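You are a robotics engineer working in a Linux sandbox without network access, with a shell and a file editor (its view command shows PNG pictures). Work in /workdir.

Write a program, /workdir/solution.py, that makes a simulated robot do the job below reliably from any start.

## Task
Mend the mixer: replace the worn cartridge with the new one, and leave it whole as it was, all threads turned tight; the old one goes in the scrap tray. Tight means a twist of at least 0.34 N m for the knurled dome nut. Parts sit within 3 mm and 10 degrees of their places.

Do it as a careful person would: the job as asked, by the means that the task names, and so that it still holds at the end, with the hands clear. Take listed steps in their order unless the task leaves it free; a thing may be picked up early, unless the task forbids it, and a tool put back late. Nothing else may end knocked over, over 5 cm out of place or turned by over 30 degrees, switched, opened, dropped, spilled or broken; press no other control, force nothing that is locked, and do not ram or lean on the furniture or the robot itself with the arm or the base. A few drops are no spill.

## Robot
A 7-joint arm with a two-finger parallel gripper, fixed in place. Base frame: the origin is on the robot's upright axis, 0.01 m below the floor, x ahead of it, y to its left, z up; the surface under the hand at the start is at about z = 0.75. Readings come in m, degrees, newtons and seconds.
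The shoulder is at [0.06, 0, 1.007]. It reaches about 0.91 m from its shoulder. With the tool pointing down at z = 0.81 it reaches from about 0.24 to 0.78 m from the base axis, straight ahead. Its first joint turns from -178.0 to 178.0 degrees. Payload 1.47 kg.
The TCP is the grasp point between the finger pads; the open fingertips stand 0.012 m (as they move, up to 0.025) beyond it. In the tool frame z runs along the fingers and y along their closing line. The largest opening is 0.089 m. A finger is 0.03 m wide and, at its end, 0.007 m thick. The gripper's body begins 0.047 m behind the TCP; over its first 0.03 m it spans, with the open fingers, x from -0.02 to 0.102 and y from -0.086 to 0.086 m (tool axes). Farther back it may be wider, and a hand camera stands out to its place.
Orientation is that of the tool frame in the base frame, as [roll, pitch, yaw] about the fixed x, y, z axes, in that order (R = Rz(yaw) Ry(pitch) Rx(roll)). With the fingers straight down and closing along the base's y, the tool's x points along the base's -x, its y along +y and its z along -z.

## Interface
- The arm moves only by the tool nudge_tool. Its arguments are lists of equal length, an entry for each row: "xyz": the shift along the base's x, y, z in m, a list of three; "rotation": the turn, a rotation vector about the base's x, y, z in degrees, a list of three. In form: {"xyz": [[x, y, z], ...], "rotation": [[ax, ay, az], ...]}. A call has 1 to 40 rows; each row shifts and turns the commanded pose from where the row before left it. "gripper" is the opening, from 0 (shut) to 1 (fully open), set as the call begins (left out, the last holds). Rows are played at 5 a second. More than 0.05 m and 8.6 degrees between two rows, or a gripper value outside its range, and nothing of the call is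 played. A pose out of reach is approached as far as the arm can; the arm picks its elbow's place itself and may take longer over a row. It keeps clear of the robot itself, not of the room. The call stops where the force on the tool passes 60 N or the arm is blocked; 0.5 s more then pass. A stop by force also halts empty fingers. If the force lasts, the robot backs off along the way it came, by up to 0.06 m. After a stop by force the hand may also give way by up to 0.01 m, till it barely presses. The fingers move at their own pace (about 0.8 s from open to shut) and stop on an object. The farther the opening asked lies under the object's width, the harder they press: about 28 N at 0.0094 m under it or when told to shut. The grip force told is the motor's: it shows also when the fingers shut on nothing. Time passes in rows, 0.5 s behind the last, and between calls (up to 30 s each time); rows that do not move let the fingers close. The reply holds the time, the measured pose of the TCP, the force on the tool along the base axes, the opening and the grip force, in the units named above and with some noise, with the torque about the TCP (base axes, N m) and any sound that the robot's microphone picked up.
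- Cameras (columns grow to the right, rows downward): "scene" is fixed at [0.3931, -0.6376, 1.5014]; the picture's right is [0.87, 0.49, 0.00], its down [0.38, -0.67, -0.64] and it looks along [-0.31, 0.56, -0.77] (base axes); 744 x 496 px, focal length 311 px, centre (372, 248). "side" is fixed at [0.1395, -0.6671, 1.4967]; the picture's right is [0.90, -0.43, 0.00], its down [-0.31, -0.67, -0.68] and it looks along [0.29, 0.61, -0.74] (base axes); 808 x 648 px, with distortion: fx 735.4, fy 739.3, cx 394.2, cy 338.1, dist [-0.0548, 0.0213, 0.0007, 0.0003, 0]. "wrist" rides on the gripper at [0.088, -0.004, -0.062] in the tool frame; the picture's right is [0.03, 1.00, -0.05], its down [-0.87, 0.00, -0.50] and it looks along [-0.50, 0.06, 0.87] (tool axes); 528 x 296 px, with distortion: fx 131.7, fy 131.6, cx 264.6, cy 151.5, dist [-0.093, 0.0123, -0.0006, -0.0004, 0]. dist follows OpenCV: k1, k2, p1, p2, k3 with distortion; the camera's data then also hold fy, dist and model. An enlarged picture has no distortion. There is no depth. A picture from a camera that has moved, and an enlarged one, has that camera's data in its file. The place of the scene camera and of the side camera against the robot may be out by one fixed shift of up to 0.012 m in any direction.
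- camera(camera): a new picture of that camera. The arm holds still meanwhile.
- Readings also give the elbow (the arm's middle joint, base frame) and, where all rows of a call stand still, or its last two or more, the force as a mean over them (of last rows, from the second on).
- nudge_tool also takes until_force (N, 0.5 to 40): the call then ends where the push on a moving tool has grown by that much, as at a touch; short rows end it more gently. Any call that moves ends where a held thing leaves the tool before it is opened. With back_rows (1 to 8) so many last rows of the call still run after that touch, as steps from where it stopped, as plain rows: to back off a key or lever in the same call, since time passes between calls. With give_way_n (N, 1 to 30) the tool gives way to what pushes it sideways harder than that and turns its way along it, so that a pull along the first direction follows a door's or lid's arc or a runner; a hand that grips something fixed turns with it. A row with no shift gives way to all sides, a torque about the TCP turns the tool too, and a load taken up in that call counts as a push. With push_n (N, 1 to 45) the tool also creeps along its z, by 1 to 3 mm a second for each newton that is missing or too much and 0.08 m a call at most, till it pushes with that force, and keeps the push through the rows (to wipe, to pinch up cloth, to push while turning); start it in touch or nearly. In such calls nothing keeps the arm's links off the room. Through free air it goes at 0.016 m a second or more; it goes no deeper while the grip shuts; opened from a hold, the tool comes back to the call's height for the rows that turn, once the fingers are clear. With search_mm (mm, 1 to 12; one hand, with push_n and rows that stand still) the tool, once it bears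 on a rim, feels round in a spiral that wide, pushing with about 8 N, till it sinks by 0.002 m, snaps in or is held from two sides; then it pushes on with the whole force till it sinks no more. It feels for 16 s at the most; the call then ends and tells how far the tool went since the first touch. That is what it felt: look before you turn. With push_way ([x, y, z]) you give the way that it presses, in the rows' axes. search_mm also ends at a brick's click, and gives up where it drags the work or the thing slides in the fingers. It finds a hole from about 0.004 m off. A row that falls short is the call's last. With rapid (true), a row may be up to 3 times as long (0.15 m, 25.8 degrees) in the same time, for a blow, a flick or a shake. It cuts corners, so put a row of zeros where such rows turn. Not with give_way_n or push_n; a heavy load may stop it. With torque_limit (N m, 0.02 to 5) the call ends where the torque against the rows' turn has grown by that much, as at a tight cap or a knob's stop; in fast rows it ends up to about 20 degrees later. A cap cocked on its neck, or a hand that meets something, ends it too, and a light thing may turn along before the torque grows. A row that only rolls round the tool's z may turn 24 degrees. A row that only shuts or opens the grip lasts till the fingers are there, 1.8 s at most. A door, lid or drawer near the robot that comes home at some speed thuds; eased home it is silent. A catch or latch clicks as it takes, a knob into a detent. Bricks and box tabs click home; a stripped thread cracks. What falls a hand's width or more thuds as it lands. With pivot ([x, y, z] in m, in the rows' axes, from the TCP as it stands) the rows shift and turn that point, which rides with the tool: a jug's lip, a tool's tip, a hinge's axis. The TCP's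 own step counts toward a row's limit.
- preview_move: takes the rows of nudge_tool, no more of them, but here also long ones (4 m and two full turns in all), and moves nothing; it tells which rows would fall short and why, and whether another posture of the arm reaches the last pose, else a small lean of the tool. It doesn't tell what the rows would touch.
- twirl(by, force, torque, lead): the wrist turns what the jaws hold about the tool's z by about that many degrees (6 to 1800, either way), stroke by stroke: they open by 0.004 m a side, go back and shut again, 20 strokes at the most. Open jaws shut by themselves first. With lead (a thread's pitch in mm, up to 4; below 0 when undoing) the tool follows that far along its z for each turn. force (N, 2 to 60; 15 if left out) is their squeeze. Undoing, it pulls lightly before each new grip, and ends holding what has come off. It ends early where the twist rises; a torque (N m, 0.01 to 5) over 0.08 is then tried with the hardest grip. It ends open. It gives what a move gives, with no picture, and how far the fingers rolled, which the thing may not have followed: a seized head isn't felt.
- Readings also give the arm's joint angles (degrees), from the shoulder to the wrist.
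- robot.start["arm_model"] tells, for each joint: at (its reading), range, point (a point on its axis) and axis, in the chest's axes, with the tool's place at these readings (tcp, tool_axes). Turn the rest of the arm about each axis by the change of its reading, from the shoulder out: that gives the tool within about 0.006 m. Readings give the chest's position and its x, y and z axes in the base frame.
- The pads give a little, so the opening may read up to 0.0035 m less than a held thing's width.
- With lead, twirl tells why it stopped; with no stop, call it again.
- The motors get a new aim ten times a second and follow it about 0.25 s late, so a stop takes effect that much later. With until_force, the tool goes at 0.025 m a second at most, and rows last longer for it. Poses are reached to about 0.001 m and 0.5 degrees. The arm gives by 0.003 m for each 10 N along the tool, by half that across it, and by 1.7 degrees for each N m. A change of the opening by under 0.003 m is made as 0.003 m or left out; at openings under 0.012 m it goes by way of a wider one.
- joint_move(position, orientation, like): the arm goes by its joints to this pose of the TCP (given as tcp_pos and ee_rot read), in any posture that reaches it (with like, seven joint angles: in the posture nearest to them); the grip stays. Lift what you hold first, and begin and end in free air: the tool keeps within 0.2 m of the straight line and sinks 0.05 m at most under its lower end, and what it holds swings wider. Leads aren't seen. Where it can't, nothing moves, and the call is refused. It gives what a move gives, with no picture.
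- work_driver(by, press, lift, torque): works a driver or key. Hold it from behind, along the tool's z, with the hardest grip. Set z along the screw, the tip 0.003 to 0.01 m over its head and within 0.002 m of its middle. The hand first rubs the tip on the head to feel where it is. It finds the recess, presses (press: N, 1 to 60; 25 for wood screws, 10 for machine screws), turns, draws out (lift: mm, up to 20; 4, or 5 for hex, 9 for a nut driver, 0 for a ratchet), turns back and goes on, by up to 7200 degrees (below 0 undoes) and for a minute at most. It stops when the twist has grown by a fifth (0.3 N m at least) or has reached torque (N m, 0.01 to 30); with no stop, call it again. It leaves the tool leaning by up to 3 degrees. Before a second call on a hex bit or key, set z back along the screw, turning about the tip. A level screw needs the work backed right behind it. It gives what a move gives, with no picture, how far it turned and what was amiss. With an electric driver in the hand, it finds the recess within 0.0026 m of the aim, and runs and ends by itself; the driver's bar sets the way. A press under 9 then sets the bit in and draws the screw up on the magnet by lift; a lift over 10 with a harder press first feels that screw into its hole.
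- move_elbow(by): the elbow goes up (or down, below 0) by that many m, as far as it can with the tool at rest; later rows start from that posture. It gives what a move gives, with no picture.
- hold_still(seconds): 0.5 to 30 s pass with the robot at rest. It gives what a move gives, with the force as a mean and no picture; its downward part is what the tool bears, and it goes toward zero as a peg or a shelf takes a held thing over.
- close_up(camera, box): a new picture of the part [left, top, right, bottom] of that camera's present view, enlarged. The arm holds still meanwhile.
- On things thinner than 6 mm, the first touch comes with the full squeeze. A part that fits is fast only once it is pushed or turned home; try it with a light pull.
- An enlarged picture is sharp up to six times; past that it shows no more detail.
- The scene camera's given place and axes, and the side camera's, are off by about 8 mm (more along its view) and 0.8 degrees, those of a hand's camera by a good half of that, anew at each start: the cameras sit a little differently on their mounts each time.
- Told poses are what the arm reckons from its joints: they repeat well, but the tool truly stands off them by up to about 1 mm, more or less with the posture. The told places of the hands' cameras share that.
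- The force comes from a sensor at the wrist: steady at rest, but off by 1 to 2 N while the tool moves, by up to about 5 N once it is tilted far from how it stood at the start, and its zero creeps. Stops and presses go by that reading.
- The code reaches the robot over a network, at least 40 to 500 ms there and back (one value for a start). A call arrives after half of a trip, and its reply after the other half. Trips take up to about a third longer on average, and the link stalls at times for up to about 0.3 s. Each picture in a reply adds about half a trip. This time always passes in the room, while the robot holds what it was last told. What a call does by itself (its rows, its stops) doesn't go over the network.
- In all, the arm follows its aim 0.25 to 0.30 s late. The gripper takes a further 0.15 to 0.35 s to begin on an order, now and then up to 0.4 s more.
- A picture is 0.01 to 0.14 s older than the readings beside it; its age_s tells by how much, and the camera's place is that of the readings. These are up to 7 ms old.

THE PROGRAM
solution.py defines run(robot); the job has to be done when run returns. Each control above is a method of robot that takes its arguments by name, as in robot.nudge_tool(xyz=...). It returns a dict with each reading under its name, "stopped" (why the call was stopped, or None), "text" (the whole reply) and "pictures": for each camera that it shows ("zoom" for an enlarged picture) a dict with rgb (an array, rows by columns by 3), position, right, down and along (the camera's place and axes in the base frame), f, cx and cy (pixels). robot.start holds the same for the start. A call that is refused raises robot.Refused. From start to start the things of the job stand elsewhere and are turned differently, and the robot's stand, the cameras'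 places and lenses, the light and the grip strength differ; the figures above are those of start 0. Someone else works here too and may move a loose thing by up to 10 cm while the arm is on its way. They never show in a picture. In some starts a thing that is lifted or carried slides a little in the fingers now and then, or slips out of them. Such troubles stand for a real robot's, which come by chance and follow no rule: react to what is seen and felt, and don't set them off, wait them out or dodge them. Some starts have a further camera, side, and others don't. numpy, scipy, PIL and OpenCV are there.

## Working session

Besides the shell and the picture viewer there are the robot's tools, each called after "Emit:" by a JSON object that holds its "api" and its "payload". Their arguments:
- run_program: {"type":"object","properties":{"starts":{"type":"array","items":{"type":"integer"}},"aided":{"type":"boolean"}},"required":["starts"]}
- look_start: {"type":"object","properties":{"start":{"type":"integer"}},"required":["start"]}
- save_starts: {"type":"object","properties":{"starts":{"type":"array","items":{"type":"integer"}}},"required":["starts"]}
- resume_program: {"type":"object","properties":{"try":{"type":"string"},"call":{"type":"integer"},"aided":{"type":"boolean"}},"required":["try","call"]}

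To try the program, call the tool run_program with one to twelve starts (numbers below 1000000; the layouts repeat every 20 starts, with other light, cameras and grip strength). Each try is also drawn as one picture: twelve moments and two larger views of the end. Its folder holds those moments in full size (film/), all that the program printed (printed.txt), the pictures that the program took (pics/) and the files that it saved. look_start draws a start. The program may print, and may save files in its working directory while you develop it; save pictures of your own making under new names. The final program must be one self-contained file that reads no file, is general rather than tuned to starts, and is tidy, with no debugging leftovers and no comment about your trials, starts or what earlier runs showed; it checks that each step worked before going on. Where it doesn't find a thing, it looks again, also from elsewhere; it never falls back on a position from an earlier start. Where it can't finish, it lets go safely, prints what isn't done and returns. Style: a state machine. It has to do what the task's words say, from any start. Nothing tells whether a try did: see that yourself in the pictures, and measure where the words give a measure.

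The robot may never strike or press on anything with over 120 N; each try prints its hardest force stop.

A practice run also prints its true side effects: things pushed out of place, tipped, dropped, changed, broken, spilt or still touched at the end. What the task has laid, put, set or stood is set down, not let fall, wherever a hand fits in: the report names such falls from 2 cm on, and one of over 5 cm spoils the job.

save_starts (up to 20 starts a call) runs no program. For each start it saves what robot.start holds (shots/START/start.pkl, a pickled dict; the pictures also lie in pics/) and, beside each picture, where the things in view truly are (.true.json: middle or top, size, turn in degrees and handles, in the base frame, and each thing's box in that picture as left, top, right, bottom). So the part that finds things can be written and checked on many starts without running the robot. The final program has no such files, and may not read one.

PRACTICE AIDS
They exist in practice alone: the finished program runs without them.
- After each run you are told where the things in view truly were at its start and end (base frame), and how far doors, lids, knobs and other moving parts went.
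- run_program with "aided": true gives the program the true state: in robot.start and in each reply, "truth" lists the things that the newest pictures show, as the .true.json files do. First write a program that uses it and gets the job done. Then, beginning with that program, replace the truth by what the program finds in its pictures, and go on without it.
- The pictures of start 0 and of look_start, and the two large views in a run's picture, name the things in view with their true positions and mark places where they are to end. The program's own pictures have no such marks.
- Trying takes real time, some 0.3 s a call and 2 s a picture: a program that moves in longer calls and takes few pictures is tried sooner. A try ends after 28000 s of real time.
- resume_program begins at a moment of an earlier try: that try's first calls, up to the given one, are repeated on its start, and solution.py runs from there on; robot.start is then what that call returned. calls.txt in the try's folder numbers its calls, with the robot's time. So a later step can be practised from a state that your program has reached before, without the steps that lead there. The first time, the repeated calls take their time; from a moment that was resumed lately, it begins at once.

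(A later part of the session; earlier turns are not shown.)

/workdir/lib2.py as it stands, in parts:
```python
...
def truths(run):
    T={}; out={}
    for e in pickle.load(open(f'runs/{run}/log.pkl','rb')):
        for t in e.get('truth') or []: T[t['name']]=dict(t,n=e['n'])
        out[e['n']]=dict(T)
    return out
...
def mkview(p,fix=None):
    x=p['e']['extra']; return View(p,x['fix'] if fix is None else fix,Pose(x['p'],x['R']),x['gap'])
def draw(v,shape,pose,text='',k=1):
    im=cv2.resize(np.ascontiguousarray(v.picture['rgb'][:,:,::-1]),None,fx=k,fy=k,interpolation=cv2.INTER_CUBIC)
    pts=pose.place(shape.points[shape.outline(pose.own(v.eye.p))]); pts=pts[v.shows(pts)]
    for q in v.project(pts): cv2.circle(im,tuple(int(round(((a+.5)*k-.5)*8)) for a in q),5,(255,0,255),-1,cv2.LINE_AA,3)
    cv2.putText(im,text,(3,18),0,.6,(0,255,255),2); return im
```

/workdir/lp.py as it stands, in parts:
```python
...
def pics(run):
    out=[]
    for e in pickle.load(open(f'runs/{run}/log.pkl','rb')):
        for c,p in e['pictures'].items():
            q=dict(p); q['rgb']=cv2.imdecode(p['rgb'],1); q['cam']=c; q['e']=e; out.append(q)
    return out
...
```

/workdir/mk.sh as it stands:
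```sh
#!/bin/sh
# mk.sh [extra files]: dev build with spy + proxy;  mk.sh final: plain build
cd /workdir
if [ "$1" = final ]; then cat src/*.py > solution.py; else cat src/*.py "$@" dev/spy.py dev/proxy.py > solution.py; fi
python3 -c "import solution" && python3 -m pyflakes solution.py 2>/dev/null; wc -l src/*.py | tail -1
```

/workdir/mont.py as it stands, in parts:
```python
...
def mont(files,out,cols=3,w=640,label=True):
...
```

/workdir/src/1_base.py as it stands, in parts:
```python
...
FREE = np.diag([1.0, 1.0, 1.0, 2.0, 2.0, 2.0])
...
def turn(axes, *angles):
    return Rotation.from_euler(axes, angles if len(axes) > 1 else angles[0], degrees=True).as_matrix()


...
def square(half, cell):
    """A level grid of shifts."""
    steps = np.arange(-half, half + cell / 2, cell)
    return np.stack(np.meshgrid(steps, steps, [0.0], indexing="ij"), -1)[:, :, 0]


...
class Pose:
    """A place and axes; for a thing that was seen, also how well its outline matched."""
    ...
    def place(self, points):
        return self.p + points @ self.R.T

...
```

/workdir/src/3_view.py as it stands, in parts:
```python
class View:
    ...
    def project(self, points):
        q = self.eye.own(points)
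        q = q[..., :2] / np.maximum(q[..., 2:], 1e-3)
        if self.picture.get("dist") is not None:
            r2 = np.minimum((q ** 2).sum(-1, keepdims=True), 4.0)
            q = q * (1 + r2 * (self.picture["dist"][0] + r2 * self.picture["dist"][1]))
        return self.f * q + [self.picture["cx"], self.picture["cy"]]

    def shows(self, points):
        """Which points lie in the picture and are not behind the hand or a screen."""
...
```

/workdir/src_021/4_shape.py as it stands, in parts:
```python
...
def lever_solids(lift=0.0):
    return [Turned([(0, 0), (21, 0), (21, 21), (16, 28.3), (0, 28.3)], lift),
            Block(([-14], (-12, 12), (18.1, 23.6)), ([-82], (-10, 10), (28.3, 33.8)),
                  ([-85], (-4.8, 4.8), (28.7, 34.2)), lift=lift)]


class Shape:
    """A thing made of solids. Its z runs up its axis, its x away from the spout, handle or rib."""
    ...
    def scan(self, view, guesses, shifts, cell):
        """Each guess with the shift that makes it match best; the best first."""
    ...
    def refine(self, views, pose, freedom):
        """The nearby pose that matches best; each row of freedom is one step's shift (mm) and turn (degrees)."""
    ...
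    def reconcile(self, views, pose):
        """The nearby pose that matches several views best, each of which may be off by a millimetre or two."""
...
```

```bash
cd /workdir && ls runs | tail -20 && ls runs/024* && cat lib2.py && cat lc.py && cat dev/spy.py dev/proxy.py && cat mkr.py
```

```text
021_start15
021_start16
021_start17
021_start18
021_start4
021_start7
021_start8
023_start11
023_start12
023_start13
023_start17
023_start19
023_start20
023_start23
023_start26
023_start31
023_start34
023_start35
023_start37
024_start12
calls.txt
film
film.png
log.pkl
pics
printed.txt
solution.py
trace.txt
import glob,pickle,os,time,sys
for f in sorted(glob.glob('/workdir/src/*.py')): exec(compile(open(f).read(),f,'exec'))
from lp import pics
from mont import mont
np.set_printoptions(suppress=True,linewidth=200,precision=2)
def truths(run):
    T={}; out={}
    for e in pickle.load(open(f'runs/{run}/log.pkl','rb')):
        for t in e.get('truth') or []: T[t['name']]=dict(t,n=e['n'])
        out[e['n']]=dict(T)
    return out
RUNS=[f'015_start{i}' for i in range(1,13)]
CAL=pickle.load(open('/workdir/cal.pkl','rb'))
def frame(run):
    C=CAL[run]; s=np.linalg.norm(C['dots'][0]-C['dots'][1])/.008; h=C['h']; c=C['dots'].mean(0)-turn('z',h)@[.002*s,0,.1472*s]
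    return C['fix'],s,c,h
def mkview(p,fix=None):
    x=p['e']['extra']; return View(p,x['fix'] if fix is None else fix,Pose(x['p'],x['R']),x['gap'])
def draw(v,shape,pose,text='',k=1):
    im=cv2.resize(np.ascontiguousarray(v.picture['rgb'][:,:,::-1]),None,fx=k,fy=k,interpolation=cv2.INTER_CUBIC)
    pts=pose.place(shape.points[shape.outline(pose.own(v.eye.p))]); pts=pts[v.shows(pts)]
    for q in v.project(pts): cv2.circle(im,tuple(int(round(((a+.5)*k-.5)*8)) for a in q),5,(255,0,255),-1,cv2.LINE_AA,3)
    cv2.putText(im,text,(3,18),0,.6,(0,255,255),2); return im
import pickle,sys,numpy as np
np.set_printoptions(suppress=True,linewidth=200)
L=pickle.load(open(f'runs/{sys.argv[1]}/log.pkl','rb'))
a,b=int(sys.argv[2]),int(sys.argv[3])
for e in L:
    if a<=e['n']<=b:
        k=e['args']; s=''
        if e['call']=='nudge_tool':
            s=f"n{len(k['xyz'])} d{np.round(np.sum(k['xyz'],0)*1000,1)} r{np.sum(k['rotation'],0)[2]:.1f} "+' '.join(f'{x}={y}' for x,y in k.items() if x not in('xyz','rotation'))
        else: s=e['call']+' '+' '.join(f'{x}={y}' for x,y in k.items() if x not in('box','camera'))
        T={t['name']:t for t in e.get('truth') or []}
        tt=' '.join(f"{n[:7]}:{T[n]['yaw']}" for n in('mixer body','knurled dome nut') if n in T)
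        if 'tcp_pos' in e: print(e['n'],f"t{e['t']:.1f}",s,'|',np.round(np.array(e['tcp_pos'])*1000,1),e['ee_rot'][2],'F',e['contact_force'],'T',e['wrist_torque'],f"g{e['finger_gap']*1000:.1f}",(e['stopped'] or '')[:30],e.get('heard',''),tt)

# ---- development only: trace of the calls against the truth
_TR=[]; _STACK=[]; _G={}
_NAMES={'lever':'mixer lever','nut':'knurled dome nut','mixer':'mixer body'}
def _say(t): _TR.append(f"{_G['robot'].n:4d} {'  '*len(_STACK)}{t}")
def _err(th,pose=None):
    r=_G['robot']; t=r.T.get(_NAMES.get(th.name,th.name)); pose=pose or th.pose
    if pose is None: return ''
    out=f"{th.name} m{pose.match:.2f} at {np.round(pose.p*1000,1)} h{pose.heading:.1f} tilt{math.degrees(math.acos(np.clip(pose.R[2,2],-1,1))):.0f}"
    if t:
        c=pose.place(np.array({'lever':[-32.5,0,18],'nut':[0,0,16],'mixer':[-32.5,0,46.5]}.get(th.name,[-1,0,34]))*th.shape.mm)
        out+=f" ERR {np.round((c-t['centre'])*1000,1)} yaw{wrap(pose.heading-t['yaw']-90):.0f} truetilt{t['tilt']}"
    return out
def _wrap(cls,name,after=None,quiet=False):
    f=getattr(cls,name)
    def g(self,*a,**k):
        r=_G['robot']
        if not quiet: _say(name+' '+' '.join(x.name if isinstance(x,Thing) else f'{x:.4g}' for x in a if isinstance(x,(Thing,int,float))))
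        _STACK.append(name); r.tag=name
        try:
            out=f(self,*a,**k)
            if after: _say(('' if not quiet else name+' ')+'= '+after(self,out,*a))
            return out
        except Setback as e:
            if not getattr(e,'said',0): e.said=1; _say(f'!! {name}: {e} gap {_G["arm"].gap} F {_G["arm"].load.round(1)}')
            raise
        finally:
            _STACK.pop(); r.tag=_STACK[-1] if _STACK else ''
    setattr(cls,name,g)
def _st(a): return f"p{np.round(a.hand.p*1000,1)} w{wrap(a.hand.heading-azimuth(a.hand.p)):.0f} lean{math.degrees(math.acos(min(1,-a.hand.R[2,2]))):.1f} F{a.load[:3].round(1)} T{a.load[3:].round(2)} gap{a.gap*1000:.1f}"
for _n in 'find_mixer survey_table pull_lever pull_worn lay_aside check_off unscrew_nut free_nut scrap_worn insert_new start_nut screw_nut tighten_nut straighten check_down fit_lever inspect recover'.split():
    if hasattr(Repair,_n): _wrap(Repair,_n)
_wrap(Repair,'measure_mixer',lambda s,o:f"fix {np.round(s.camera.fix*1000,1)} s {apart(*s.dots)/.008:.3f}")
_wrap(Repair,'stroke',lambda s,o,*a:f"{a[0]:.0f} {o} {_yaws()} {_st(s.arm)}",True)
_wrap(Repair,'wrench',lambda s,o,*a:f'{o:.2f}')
_wrap(Repair,'locate',lambda s,o,*a:f"{o*1000:.1f}",True)
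def _yaws():
    T=_G['robot'].T
    return f"yaws {wrap(T['knurled dome nut']['yaw']-T['mixer body']['yaw']):.0f}/{T['mixer body']['yaw']:.0f}" if T else ''
_roll=Arm.roll
def _rl(self,angle,*a,**k):
    o=_roll(self,angle,*a,**k)
    if angle==-2: _say(f"twist {self.load[5]:.2f} {_yaws()} z{self.hand.p[2]*1000:.1f} F{self.load[2]:.0f}")
    return o
Arm.roll=_rl
_wrap(Bench,'find_mixer',lambda s,o,*a:_err(s.mixer),True)
_wrap(Bench,'find_tray',lambda s,o,*a:f"{s.tray.round(3)} {_G['robot'].T.get('fct scrap',{}).get('top')}",True)
_wrap(Bench,'find'); _wrap(Bench,'examine',lambda s,o,p,*a:f"{o} first {best_of(a[0]).match:.2f} "+(_err(p) if o else f"{np.round(a[1],3)} m{_G['last'].match:.2f}"),True)
_wrap(Bench,'approach',lambda s,o,t,*a:f"{t.name} m{_G['last'].match:.2f} d{np.round((_G['last'].p-t.pose.p)*1000,1)} {_st(s.arm)}",True)
_wrap(Bench,'pull',lambda s,o,*a:f"{o} {_st(s.arm)}",True)
_wrap(Bench,'lay',lambda s,o,*a:_st(s.arm)); _wrap(Bench,'fit',lambda s,o,p,*a:f"over seat {(p.pose.p[2]-s.home(p).p[2])*1000:.1f} {_st(s.arm)}")
_wrap(Bench,'check_hold',lambda s,o:f"{o} slide {(s.held.p[2]-s.carried.grasp(0).p[2])*1000:.1f} "+_err(s.carried,_G['last']),True)
_wrap(Bench,'push_home',lambda s,o,top,*a:f"over {(s.arm.hand.p[2]-s.table.z-top*s.scale-.0244)*1000:.1f} {s.arm.sounds.split()}")
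_wrap(Arm,'press',lambda s,o,f:f"{f} {o} {_st(s)}",True); _wrap(Arm,'feel',lambda s,o,*a:f"{o} {_st(s)}",True)
_wrap(Bench,'rake'); _wrap(Arm,'push',lambda s,o,f:f"{f} {_st(s)}",True)
_wrap(Bench,'choose',lambda s,o,h,m,g,p:f"{o} of {len(h)} merit {m[o]:.3f} clear {clearance(h[o],g,s.obstacles(p)):.3f} r {apart(h[o].p,SHOULDER):.2f}",True)
_refine=Shape.refine
def _ref(self,*a): _G['last']=_refine(self,*a); return _G['last']
Shape.refine=_ref
_init=Repair.__init__
def _ini(self,robot):
    _G['robot']=robot; _G['job']=self; _init(self,robot); _G['arm']=a=self.arm
    def extra():
        b=self.bench; d=dict(aim_p=a.aim.p,aim_R=a.aim.R,p=a.hand.p,R=a.hand.R,gap=a.gap,fix=self.camera.fix.copy(),stack=list(_STACK))
        if b: d.update(s=b.scale,stage=len(b.fitted),mixer=(b.mixer.pose.p,b.mixer.pose.R),carried=b.carried and (b.carried.name,b.held.p,b.held.R))
        return d
    robot.extra=extra
Repair.__init__=_ini
_run0=run
def run(robot):
    np.set_printoptions(suppress=True,linewidth=200)
    try: _run0(robot)
    finally:
        open('trace.txt','w').write('\n'.join(_TR)+'\n'); print('calls',robot.n,'wall',round(robot.log[-1]['wall']))


import pickle as _pk, time as _time
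class _Proxy:
    def __init__(s,r):
        s._r=r; s.start=r.start; s.Refused=r.Refused; s.n=0; s.log=[]; s.tag=''; s.T={}; s.extra=None; s.t0=_time.time()
        s._keep('start',{},r.start)
    def _keep(s,name,k,r):
        for t in r.get('truth') or []: s.T[t['name']]=t
        e={a:b for a,b in r.items() if a!='pictures'}; e.update(n=s.n,call=name,args=k,tag=s.tag,wall=_time.time()-s.t0,pictures={})
        if s.extra: e['extra']=s.extra()
        for c,p in r['pictures'].items():
            q=dict(p); q['rgb']=cv2.imencode('.png',np.ascontiguousarray(p['rgb']))[1]; e['pictures'][c]=q
        s.log.append(e)
    def __getattr__(s,name):
        f=getattr(s._r,name)
        def g(**k):
            s.n+=1
            try: r=f(**k)
            except s.Refused as e:
                print(s.n,name,'REFUSED',e); raise
            s._keep(name,k,r); return r
        return g
    def save(s): _pk.dump(s.log,open('log.pkl','wb'))
_run=run
def run(robot):
    p=_Proxy(robot)
    try: _run(p)
    finally: p.save()
"""mkr.py RUN CALL STATE: dev build that resumes in a state with the bench rebuilt from that run's log"""
import sys,os,pickle,base64,zlib
from lib2 import *
run,call,state=sys.argv[1],int(sys.argv[2]),sys.argv[3]
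P=pics(run); T=truths(run)[call]; T0=truths(run)[45]
L=pickle.load(open(f'runs/{run}/log.pkl','rb'))
x0=next(e['extra'] for e in L if 's' in e.get('extra',{})); x=L[call]['extra']
views=[mkview(p) for p in P if p['e']['call']=='camera' and p['e']['tag']=='survey_table'][-4:]
t=Table(views,Pose(*x0['mixer']))
D=dict(room=t.room.astype(np.float16),obstacles=t.obstacles,blue=t.patches(blueness,.035,.035),red=t.patches(redness,.11,.005),x0=x0,x=x,T={k:v.get('centre') or v['top'] for k,v in T.items()},spares=T0['new cartridge']['centre'])
open('dev/res.py','w').write(f'''
import pickle,base64,zlib
_D=pickle.loads(zlib.decompress(base64.b64decode({base64.b64encode(zlib.compress(pickle.dumps(D)))!r})))
def _resume(robot):
    job=Repair(robot); x,x0=_D['x'],_D['x0']; job.camera.fix=x['fix']
    t=Table.__new__(Table); t.z=x0['mixer'][0][2]; t.places=x0['mixer'][0]+square(0.66,Table.CELL); t.room=_D['room'].astype(float); t.obstacles=_D['obstacles']
    t.patches=lambda tint,*a:_D['blue'] if tint is blueness else _D['red']
    job.bench=b=Bench(job.arm,job.camera,Pose(*x['mixer']),x['s'],t); job.heading=Pose(*x0['mixer']).heading; b.spares=np.array(_D['spares'])
    b.fitted=set()
    for p,n in ((b.worn,'worn cartridge'),(b.new,'new cartridge'),(b.nut,'knurled dome nut'),(b.lever,'mixer lever')):
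        c=np.array(_D['T'].get(n,b.mixer.pose.p+.1*UP))
        if apart(c,b.mixer.pose.p)<.04 and c[2]>t.z+.08: b.attach(p)
        else: p.pose=p.shape.resting(at_height(c,t.z),np.eye(3))
    b.mixer.shape=b.stages[len(b.fitted)]
    return job
def run(robot):
    job=_resume(robot)
    if '_prep' in globals(): _prep(job)
    job.run({state!r})
''')
os.system('./mk.sh dev/res.py '+' '.join(sys.argv[4:]))
```

```bash
cd /workdir && cat runs/024*/printed.txt | head -30; cat runs/024*/trace.txt | cut -c1-220 | head -120
```

```text
Could not put the lever on: the lever first had to be drawn to where it can be gripped.
Could not put the lever on: it slipped out of the fingers.
Could not put the lever on: the lever is nowhere to be seen.
Could not put the lever on: the lever is nowhere to be seen.
Could not put the lever on: the lever is nowhere to be seen.
Could not put the lever on: the lever is nowhere to be seen.
The mixer is mended, and the worn cartridge lies in the scrap tray.
calls 673 wall 2451
   1 fit_lever 
   1   find lever
   9       examine = True first 0.31 lever m0.32 at [696.9 281.  754. ] h-136.8 tilt92 ERR [ 2.2 -0.2 -6.3] yaw-92 truetilt90
   9     choose = 4 of 17 merit -0.065 clear 0.034 r 0.74
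   9   rake lever
  13       feel = False p[729.4 312.  769.5] w0 lean50.0 F[-0.   0.1  0. ] T[ 0.02 -0.01  0.01] gap15.2
  14       feel = False p[670.8 284.3 768.8] w0 lean50.0 F[ 0.1 -0.1  0.4] T[0.01 0.03 0.03] gap15.2
  15   !! fit_lever: the lever first had to be drawn to where it can be gripped gap 0.0152 F [-0.  -0.   0.1  0.  -0.  -0. ]
  15 recover 
  17 fit_lever 
  17   find lever
  26       examine = True first 0.30 lever m0.34 at [648.1 259.9 756. ] h-129.4 tilt90 ERR [ 1.8 -1.5 -5.1] yaw-90 truetilt90
  26     choose = 0 of 17 merit 0.000 clear 0.026 r 0.67
  31       feel = True p[658.  312.7 762.3] w23 lean0.2 F[-0.6 -0.4  0.7] T[ 0.05 -0.05  0.01] gap20.7
  32     approach = lever m0.21 d[-0.4 -0.8  0. ] p[657.9 312.7 764.4] w23 lean0.1 F[-0.1 -0.1  0.1] T[ 0.03 -0.02  0.01] gap20.7
  34     pull = True p[659.1 313.2 769.5] w23 lean0.1 F[-0.2  0.1 -1. ] T[ 0.05 -0.04  0.01] gap6.7
  34   lay 
  34       choose = 4 of 540 merit 0.091 clear 0.032 r 0.60
  36     !! lay: it slipped out of the fingers gap 0.0 F [ 0.7  1.7  2.6 -0.4 -0.1  0.2]
  36 recover 
  38 fit_lever 
  38   find lever
  63       examine = False first 0.34 [0.449 0.437 0.757] m0.12
  67       examine = False first 0.31 [0.49  0.446 0.757] m0.10
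  71       examine = False first 0.28 [0.435 0.423 0.757] m0.09
  86       examine = False first 0.48 [0.46  0.443 0.757] m0.05
  90       examine = False first 0.31 [0.485 0.474 0.87 ] m0.03
 155       examine = False first 0.29 [0.174 0.751 0.757] m0.11
 173     !! find: the lever is nowhere to be seen gap 0.0888 F [-0.6  0.4  0.2  0.  -0.   0. ]
 173 recover 
 175 fit_lever 
 175   find lever
 198       examine = False first 0.33 [0.491 0.447 0.757] m0.09
 202       examine = False first 0.29 [0.437 0.424 0.757] m0.14
 217       examine = False first 0.49 [0.464 0.436 0.754] m0.21
 221       examine = False first 0.30 [0.485 0.474 0.87 ] m0.03
 286       examine = False first 0.29 [0.174 0.751 0.757] m0.10
 304     !! find: the lever is nowhere to be seen gap 0.0888 F [-0.6  0.2  0.3 -0.  -0.   0. ]
 304 recover 
 306 fit_lever 
 306   find lever
 327       examine = False first 0.27 [0.713 0.143 0.754] m0.23
 334       examine = False first 0.35 [0.453 0.436 0.757] m0.14
 338       examine = False first 0.34 [0.491 0.446 0.757] m0.12
 353       examine = False first 0.46 [0.463 0.444 0.757] m0.09
 357       examine = False first 0.30 [0.485 0.474 0.87 ] m0.01
 422       examine = False first 0.29 [0.174 0.75  0.757] m0.12
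 440     !! find: the lever is nowhere to be seen gap 0.0888 F [-0.7  0.6  0.7 -0.1 -0.   0. ]
 440 recover 
 442 fit_lever 
 442   find lever
 465       examine = False first 0.34 [0.491 0.446 0.757] m0.09
 469       examine = False first 0.30 [0.446 0.43  0.757] m0.11
 478       examine = False first 0.27 [0.554 0.482 0.757] m0.18
 489       examine = False first 0.46 [0.462 0.436 0.754] m0.18
 493       examine = False first 0.29 [0.485 0.474 0.87 ] m0.01
 558       examine = False first 0.28 [0.174 0.751 0.757] m0.09
 576     !! find: the lever is nowhere to be seen gap 0.0888 F [-0.6  0.6  0.5 -0.1  0.   0. ]
 576 recover 
 578 fit_lever 
 578   find lever
 601       examine = False first 0.34 [0.491 0.447 0.757] m0.11
 605       examine = False first 0.30 [0.446 0.431 0.757] m0.10
 609       examine = True first 0.30 lever m0.33 at [494.1 400.5 775.1] h100.7 tilt90 ERR [ 1.8  0.4 -1.1] yaw-89 truetilt90
 609     choose = 0 of 2 merit 0.000 clear 0.008 r 0.59
 614       feel = False p[528.1 362.2 770.7] w-117 lean0.2 F[-0.2 -0.1  0.1] T[ 0.03 -0.01  0.  ] gap20.7
 614     approach = lever m0.40 d[-2.1  2.2  0. ] p[528.1 362.2 770.7] w-117 lean0.2 F[-0.2 -0.1  0.1] T[ 0.03 -0.01  0.  ] gap20.7
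 616     pull = True p[528.4 362.5 774.3] w-117 lean0.2 F[-0.2 -0.  -0.8] T[-0.04 -0.02  0.  ] gap6.7
 616   lay 
 616       choose = 4 of 540 merit 0.091 clear 0.036 r 0.60
 620       feel = True p[593.2 282.9 760.3] w0 lean50.0 F[-0.2 -0.1  2. ] T[ 0.02 -0.03  0.01] gap6.7
 622     = p[610.9 250.1 793.1] w4 lean50.1 F[ 0.2 -0.1  1. ] T[-0.03  0.03  0.03] gap28.9
 622   find lever
 631       examine = True first 0.44 lever m0.50 at [566.9 244.6 735.4] h-121.5 tilt0 ERR [ 1.5 -0.3 -0.1] yaw0 truetilt0
 631     choose = 1 of 21 merit -0.006 clear 0.034 r 0.56
 636       feel = False p[567.2 244.8 760.8] w-127 lean0.1 F[-0.   0.2  0.3] T[-0.07  0.04 -0.01] gap55.5
 636     approach = lever m0.57 d[-0.6  1.   0. ] p[567.2 244.8 760.8] w-127 lean0.1 F[-0.   0.2  0.3] T[-0.07  0.04 -0.01] gap55.5
 638     pull = True p[567.7 245.6 764.4] w-127 lean0.1 F[-0.2  0.3 -0.6] T[-0.08  0.02 -0.01] gap40.7
 638   fit lever 0.007
 641       find_mixer = mixer m0.43 at [507.4 485.2 737.1] h37.9 tilt0 ERR [1.3 0.7 1.5] yaw-0 truetilt0
 643       feel = True p[507.5 486.1 880.2] w11 lean0.1 F[-0.4  0.5  1. ] T[-0.07 -0.02  0.  ] gap40.7
 644       check_hold = True slide -0.5 lever m0.25 at [508.1 485.9 855.5] h38.2 tilt0 ERR [2.1 1.2 1. ] yaw-1 truetilt0
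 644     = over seat 2.4 p[507.5 486.1 880.2] w11 lean0.1 F[-0.4  0.5  1. ] T[-0.07 -0.02  0.  ] gap40.7
 647     press = 12.0 None p[507.5 485.8 880.1] w11 lean0.0 F[ 1.1  1.4 12.3] T[-0.07 -0.1   0.  ] gap40.7
 650     press = 0.0 None p[507.5 485.8 880.9] w11 lean0.3 F[-0.   0.5 -0.1] T[-0.03  0.    0.01] gap40.7
 651   push_home 0.1472
 656       feel = True p[508.2 485.7 906.7] w-9 lean0.1 F[-0.3  0.2  0.6] T[-0.04 -0.03 -0.01] gap0.0
 667         press = 1.0 None p[507.8 485.7 905.6] w-9 lean0.1 F[0.2 0.4 0.7] T[-0.02  0.   -0.01] gap0.0
 667       push = 46.0 p[507.8 485.7 905.6] w-9 lean0.1 F[0.2 0.4 0.7] T[-0.02  0.   -0.01] gap0.0
 668     = over 5.6 ['snap']
 669 inspect 
 672     find_mixer = mixer m0.49 at [507.  485.  737.1] h38.0 tilt0 ERR [1.  0.5 1.5] yaw0 truetilt0
```

```bash
cd /workdir && python3 lc.py 024_start12 26 40 && python3 - <<'E'
import pickle
L=pickle.load(open('runs/024_start12/log.pkl','rb'))
for n in (26,30,32,34,35,36,37,38,39,40,41,42,43):
    e=L[n]; T={t['name']:t for t in e.get('truth') or []}
    print(n,e['call'],T.get('mixer lever'), e.get('ee_rot'))
print(L[36]['text'][:1500])
E
```

```text
27 t926.0 n8 d[ 1.9 -8.1  0. ] r-45.7  | [658.4 312.8 935.8] 50.6 F [0.4, -0.1, -0.6] T [0.01, 0.06, 0.0] g88.8   mixer b:-52.0 knurled:31.0
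28 t928.2 n3 d[0. 0. 0.] r0.0 gripper=0.23648648648648646 | [658.4 312.8 935.9] 50.6 F [0.4, -0.2, -0.5] T [0.02, 0.05, 0.0] g20.7   mixer b:-52.0 knurled:31.0
29 t930.5 n8 d[   0.     0.  -128.5] r0.0  | [657.9 312.5 807.5] 50.7 F [0.5, 0.0, -0.4] T [0.0, 0.07, -0.01] g20.7   mixer b:-52.0 knurled:31.0
31 t935.6 n23 d[  0.   -0.1 -50.1] r0.0 until_force=4.0 | [658.  312.7 762.3] 50.7 F [0.0, -0.6, 0.2] T [0.05, 0.02, 0.0] g20.7 stopped in row 21: the force o  mixer b:-52.0 knurled:31.0
32 t936.9 n3 d[0. 0. 2.] r0.0  | [657.9 312.7 764.4] 50.7 F [0.4, -0.2, -0.3] T [0.03, 0.05, 0.0] g20.7   mixer b:-52.0 knurled:31.0
33 t938.8 n3 d[0. 0. 0.] r0.0 gripper=0.0 | [657.8 312.7 764.2] 50.7 F [0.5, -0.1, -0.5] T [0.04, 0.08, -0.01] g6.7   mixer b:-52.0 knurled:31.0
34 t940.8 n6 d[0.8 0.4 5.4] r-0.0  | [659.1 313.2 769.5] 50.7 F [0.3, -0.2, -1.4] T [0.05, 0.03, 0.0] g6.7   mixer b:-52.0 knurled:31.0
35 t943.2 n8 d[ -1.1  -0.5 166.4] r0.0  | [657.6 312.3 936.2] 50.7 F [0.4, 0.0, -1.4] T [0.03, 0.04, -0.01] g6.7   mixer b:-52.0 knurled:31.0
36 t945.9 n11 d[-60.5 -34.9  -0.3] r-22.6  | [599.4 278.  936. ] 28.7 F [1.3, 1.5, 2.1] T [-0.36, 0.01, 0.2] g0.0 stopped in row 9: the held thi thud mixer b:-52.0 knurled:31.0
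37 t947.7 n3 d[0. 0. 0.] r0.0 gripper=0.16891891891891891 | [599.1 278.2 935.9] 28.8 F [1.1, 1.1, 2.1] T [-0.32, -0.01, 0.15] g14.8   mixer b:-52.0 knurled:31.0
38 t949.0 n3 d[ 0.1 -0.6  0.7] r0.0  | [599.5 277.4 937. ] 28.8 F [0.8, 1.1, 1.9] T [-0.3, -0.02, 0.13] g14.8   mixer b:-52.0 knurled:31.0
39 t950.2 n3 d[ 0.   0.  -0.8] r0.0  | [599.6 277.3 935.9] 28.8 F [0.8, 1.0, 1.9] T [-0.29, -0.02, 0.12] g14.8   mixer b:-52.0 knurled:31.0
40 t952.5 n3 d[0. 0. 0.] r0.0 gripper=1.0 | [599.6 277.3 935.9] 28.8 F [0.8, 1.0, 1.9] T [-0.28, -0.02, 0.13] g88.8   mixer b:-52.0 knurled:31.0
26 close_up {'name': 'mixer lever', 'centre': [0.652, 0.296, 0.752], 'size': [0.041, 0.105, 0.035], 'yaw': -129.0, 'tilt': 90, 'foot_top_z': [0.725, 0.779]} None
30 close_up {'name': 'mixer lever', 'centre': [0.652, 0.296, 0.752], 'size': [0.041, 0.105, 0.035], 'yaw': -129.0, 'tilt': 90, 'foot_top_z': [0.725, 0.779]} None
32 nudge_tool {'name': 'mixer lever', 'centre': [0.652, 0.296, 0.752], 'size': [0.041, 0.105, 0.035], 'yaw': -129.0, 'tilt': 90, 'foot_top_z': [0.725, 0.779]} [179.9, 0.0, 50.7]
34 nudge_tool {'name': 'mixer lever', 'centre': [0.652, 0.295, 0.757], 'size': [0.041, 0.105, 0.035], 'yaw': -134.0, 'tilt': 91, 'foot_top_z': [0.73, 0.784]} [179.9, 0.0, 50.7]
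35 nudge_tool {'name': 'mixer lever', 'centre': [0.651, 0.295, 0.924], 'size': [0.041, 0.105, 0.035], 'yaw': -133.0, 'tilt': 91, 'foot_top_z': [0.897, 0.951]} [179.9, 0.0, 50.7]
36 nudge_tool {'name': 'mixer lever', 'centre': [0.51, 0.381, 0.766], 'size': [0.041, 0.105, 0.035], 'yaw': 98.0, 'tilt': 90, 'foot_top_z': [0.731, 0.801]} [-131.8, 0.0, 28.7]
37 nudge_tool {'name': 'mixer lever', 'centre': [0.515, 0.375, 0.763], 'size': [0.041, 0.105, 0.035], 'yaw': 100.0, 'tilt': 90, 'foot_top_z': [0.724, 0.803]} [-131.8, 0.0, 28.8]
38 nudge_tool {'name': 'mixer lever', 'centre': [0.515, 0.375, 0.763], 'size': [0.041, 0.105, 0.035], 'yaw': 100.0, 'tilt': 90, 'foot_top_z': [0.724, 0.803]} [-131.8, 0.0, 28.8]
39 nudge_tool {'name': 'mixer lever', 'centre': [0.515, 0.375, 0.763], 'size': [0.041, 0.105, 0.035], 'yaw': 100.0, 'tilt': 90, 'foot_top_z': [0.724, 0.803]} [-131.8, 0.0, 28.8]
40 nudge_tool {'name': 'mixer lever', 'centre': [0.515, 0.375, 0.763], 'size': [0.041, 0.105, 0.035], 'yaw': 100.0, 'tilt': 90, 'foot_top_z': [0.724, 0.803]} [-131.8, 0.0, 28.8]
41 nudge_tool {'name': 'mixer lever', 'centre': [0.515, 0.375, 0.763], 'size': [0.041, 0.105, 0.035], 'yaw': 100.0, 'tilt': 90, 'foot_top_z': [0.724, 0.803]} [179.9, 0.0, 27.5]
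42 close_up {'name': 'mixer lever', 'centre': [0.515, 0.375, 0.763], 'size': [0.041, 0.105, 0.035], 'yaw': 100.0, 'tilt': 90, 'foot_top_z': [0.724, 0.803]} None
43 nudge_tool {'name': 'mixer lever', 'centre': [0.515, 0.375, 0.763], 'size': [0.041, 0.105, 0.035], 'yaw': 100.0, 'tilt': 90, 'foot_top_z': [0.724, 0.803]} [179.9, 0.0, 27.5]
t: 945.9
tcp_pos: [0.5994, 0.278, 0.936]
ee_rot: [-131.8, 0.0, 28.7]
contact_force: [1.3, 1.5, 2.1]
wrist_torque: [-0.36, 0.01, 0.2]
finger_gap: 0.0
grip_force: 21.9
joint angles: [-29.0, 59.3, 67.0, 78.7, -4.5, 73.5, -3.3]
elbow: [0.313, -0.085, 1.1393]
joints allow a turn about the tool's z of: [200.0, -200.0]
chest position: [-0.0, -0.0001, 1.0069]
chest axes: [[1.0, 0.0, 0.0], [0.0, 1.0, 0.0], [0.0, 0.0, 1.0]]
heard: thud
stopped in row 9: the held thing left the tool; the commanded pose is now the measured one
```

```bash
cd /workdir && cat lp.py mont.py
```

```text
import pickle,sys,cv2,numpy as np
from mont import mont
def pics(run):
    out=[]
    for e in pickle.load(open(f'runs/{run}/log.pkl','rb')):
        for c,p in e['pictures'].items():
            q=dict(p); q['rgb']=cv2.imdecode(p['rgb'],1); q['cam']=c; q['e']=e; out.append(q)
    return out
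if __name__=='__main__':
    run,out,cols,w=sys.argv[1:5]; tags=sys.argv[5:]
    ims=[]
    for r in run.split(','):
      for p in pics(r):
        e=p['e']
        if e['tag'] in tags or str(e['n']) in tags or not tags:
            im=np.ascontiguousarray(p['rgb'][:,:,::-1]); cv2.putText(im,f"{r[4:]} {e['n']} {e['tag']} f{p['f']:.0f}",(3,14),0,0.5,(0,255,255),1); ims.append(im)
    mont(ims,out,int(cols),int(w))
import sys,cv2,numpy as np
def mont(files,out,cols=3,w=640,label=True):
    ims=[]
    for f in files:
        im=cv2.imread(f) if isinstance(f,str) else f
        h=int(im.shape[0]*w/im.shape[1])
        im=cv2.resize(im,(w,h),interpolation=cv2.INTER_AREA if w<im.shape[1] else cv2.INTER_CUBIC)
        if label and isinstance(f,str): cv2.putText(im,f[-34:],(3,14),0,0.45,(0,255,255),1)
        ims.append(im)
    H=max(i.shape[0] for i in ims)
    rows=(len(ims)+cols-1)//cols
    M=np.zeros((rows*H,cols*w,3),np.uint8)
    for k,i in enumerate(ims):
        M[k//cols*H:k//cols*H+i.shape[0],k%cols*w:k%cols*w+w]=i
    cv2.imwrite(out,M)
if __name__=='__main__':
    mont(sys.argv[4:],sys.argv[1],int(sys.argv[2]),int(sys.argv[3]))
```

```bash
cd /workdir && cat > t_l.py <<'E'
from lib2 import *
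run='024_start12'
P=pics(run); T=truths(run)
L={p['e']['n']:p for p in P}
x=L[26]['e']['extra']; s=x['s']
sh=Shape(lever_solids(),s)
ims=[]
for p in P:
    n=p['e']['n']
    if p['cam']!='zoom' or 'extra' not in p['e']: continue
    t=T[n]['mixer lever']; v=mkview(p); c=np.array(t['centre'])
    px=v.project(c)
    if v.shows(c[None])[0] and (n<175 or 600<n<615):
        print(n,p['e']['tag'],px.round(),v.size,round(v.eye.p[2],3))
        im=np.ascontiguousarray(p['rgb'][:,:,::-1]); cv2.putText(im,str(n),(3,18),0,.6,(0,255,255),2); ims.append(im)
mont(ims,'m.png',4,450)
E
python3 t_l.py
```

```text
5 find [277. 175.] [528 296] 1.002
7 examine [283. 168.] [528 296] 1.002
9 examine [250. 165.] [528 296] 1.002
22 find [265. 187.] [528 296] 1.002
24 examine [266. 171.] [528 296] 1.002
26 examine [247. 161.] [528 296] 1.002
30 approach [230. 124.] [528 296] 0.873
42 find [118. 222.] [528 296] 1.003
45 find [118. 217.] [528 296] 1.092
47 find [228. 275.] [528 296] 1.091
51 find [167.  56.] [528 296] 1.093
53 find [  5. 203.] [528 296] 1.091
59 find [309. 154.] [528 296] 1.092
65 examine [391.  50.] [528 296] 1.002
82 find [391. 283.] [528 296] 1.091
90 examine [250. 137.] [528 296] 1.002
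93 find [451.  30.] [528 296] 1.092
101 find [489. 215.] [528 296] 1.091
607 examine [239. 181.] [528 296] 1.002
609 examine [267. 165.] [528 296] 1.001
613 approach [265. 141.] [528 296] 0.886
```

View /workdir/m.png

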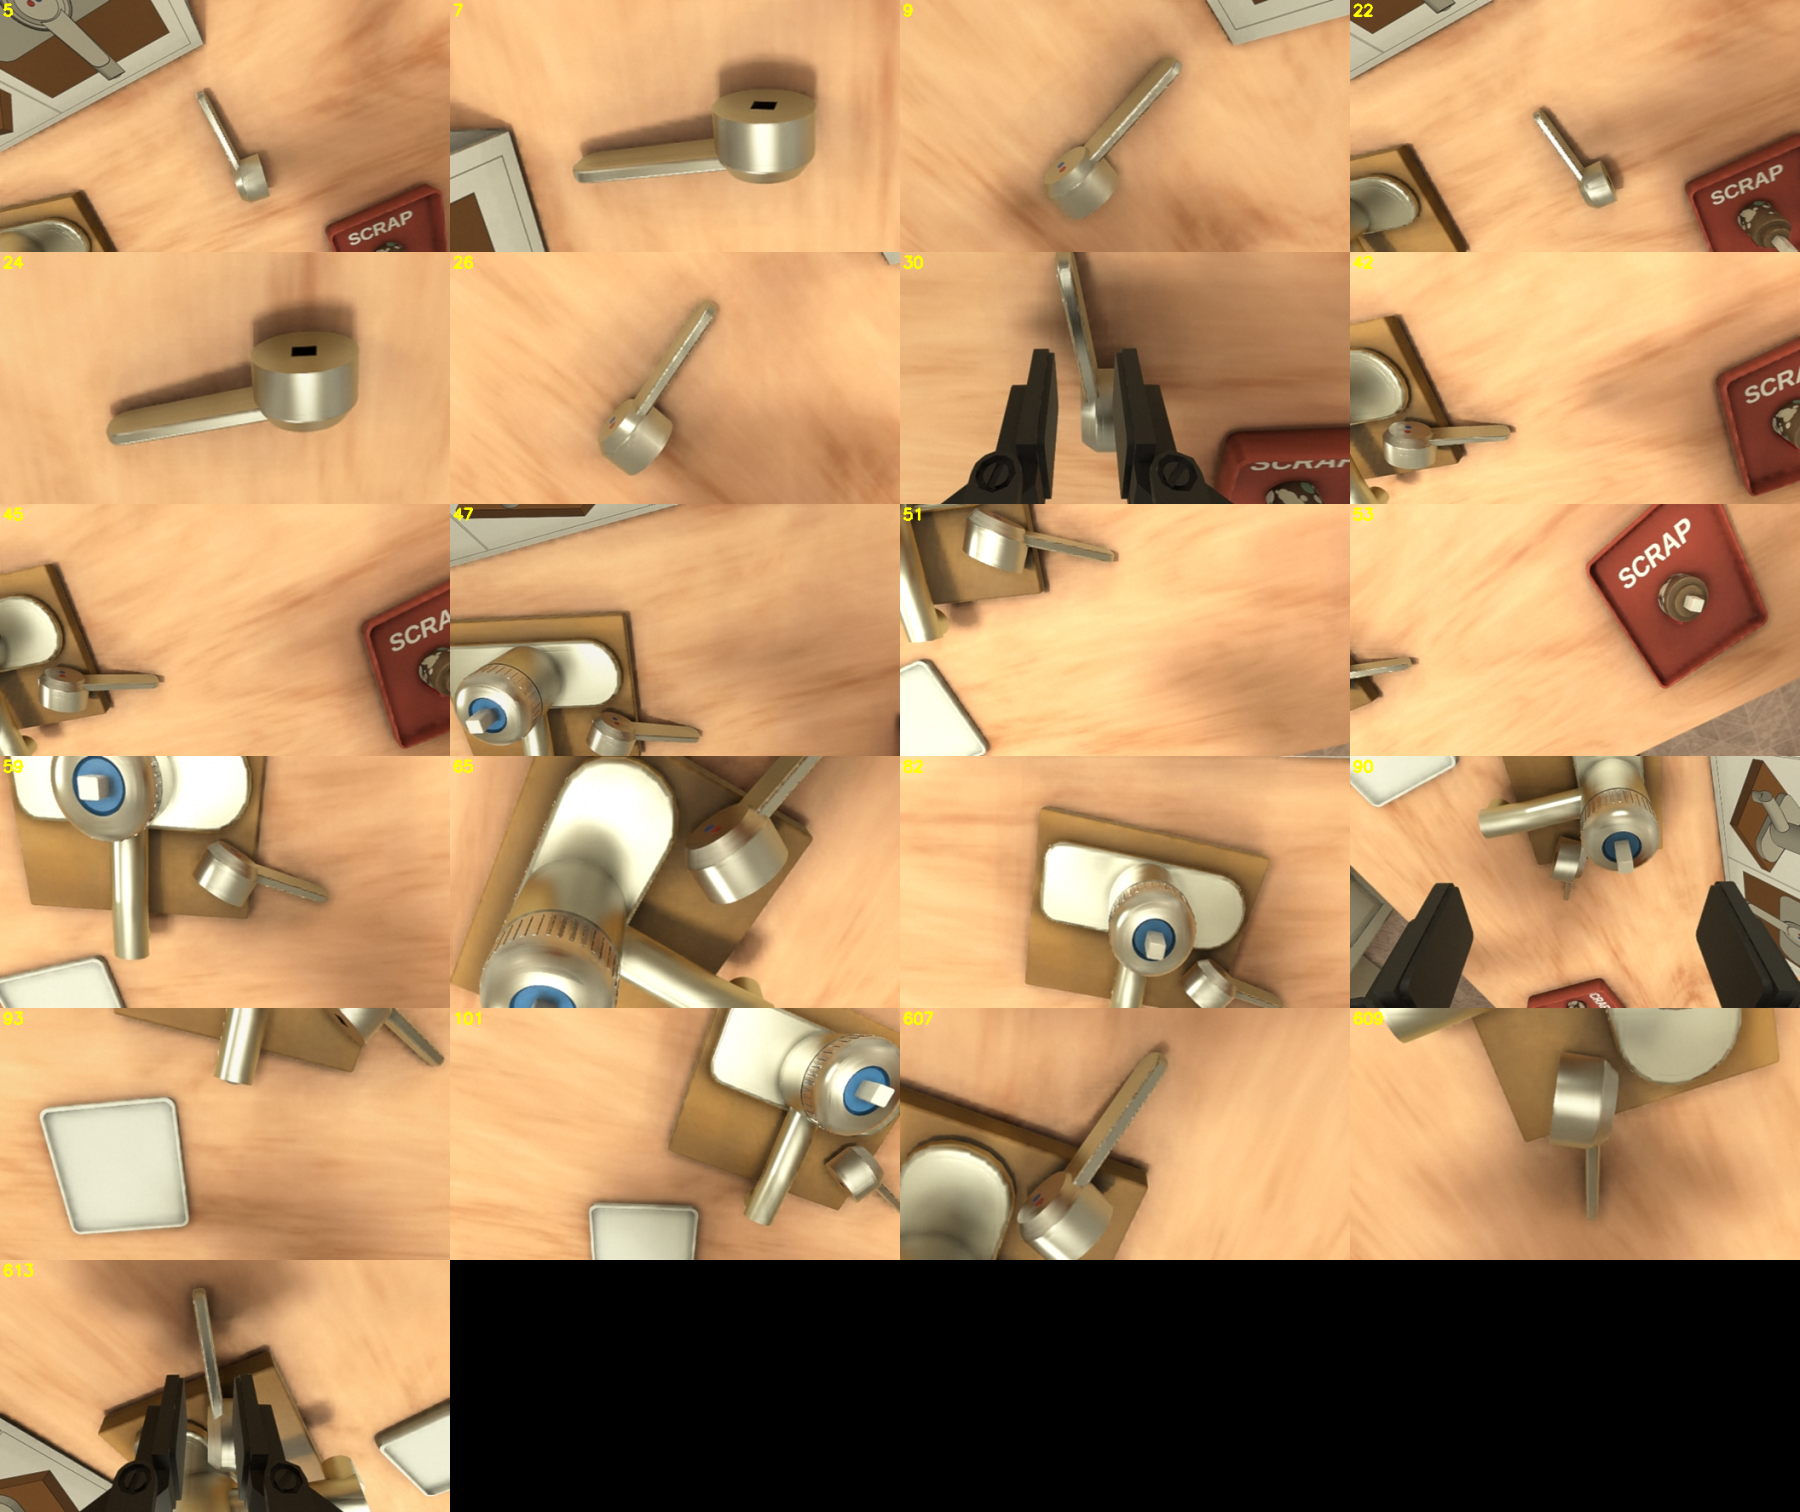

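```bash
cd /workdir && cat > t_l2.py <<'E'
from lib2 import *
run='024_start12'
P=pics(run); T=truths(run)
L={p['e']['n']:p for p in P}
x=L[26]['e']['extra']; s=x['s']; print(s,x['mixer'][0])
sh=Shape(lever_solids(),s)
def truepose(t,droop):
    best=None
    for h in range(0,360,2):
        for side in (90,-90):
            R=turn('z',h)@turn('xy',side,-droop)
            yield Pose(np.array(t['centre'])-R@(np.array([-32.5,0,18])*sh.mm),R)
ims=[]
for ns,droop in (((22,24,26),7),((59,607,609),22)):
    vs=[mkview(L[n]) for n in ns]; t=T[ns[0]]['mixer lever']
    g=sh.scan(vs[1],list(truepose(t,droop)),square(.004,.002),.002)[0]
    p=sh.reconcile(vs,g)
    print(p.match,[round(sh.refine([v],p,FREE[:2]).match,2) for v in vs],(p.place(np.array([-32.5,0,18])*sh.mm)-t['centre'])*1000, Rotation.from_matrix(p.R).as_euler('xyz',degrees=True))
    ims+=[draw(v,sh,p,k=2) for v in vs]
mont(ims,'m.png',3,700)
E
python3 t_l2.py
```

```text
0.9771605167331672 [0.51 0.49 0.74]
0.4086509544242432 [np.float64(0.48), np.float64(0.54), np.float64(0.41)] [ 1.46 -0.13  0.22] [  90.11   -7.24 -127.41]
0.4045337946774508 [np.float64(0.43), np.float64(0.41), np.float64(0.45)] [2.34 0.29 0.27] [ 87.14 -24.58 100.88]
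```

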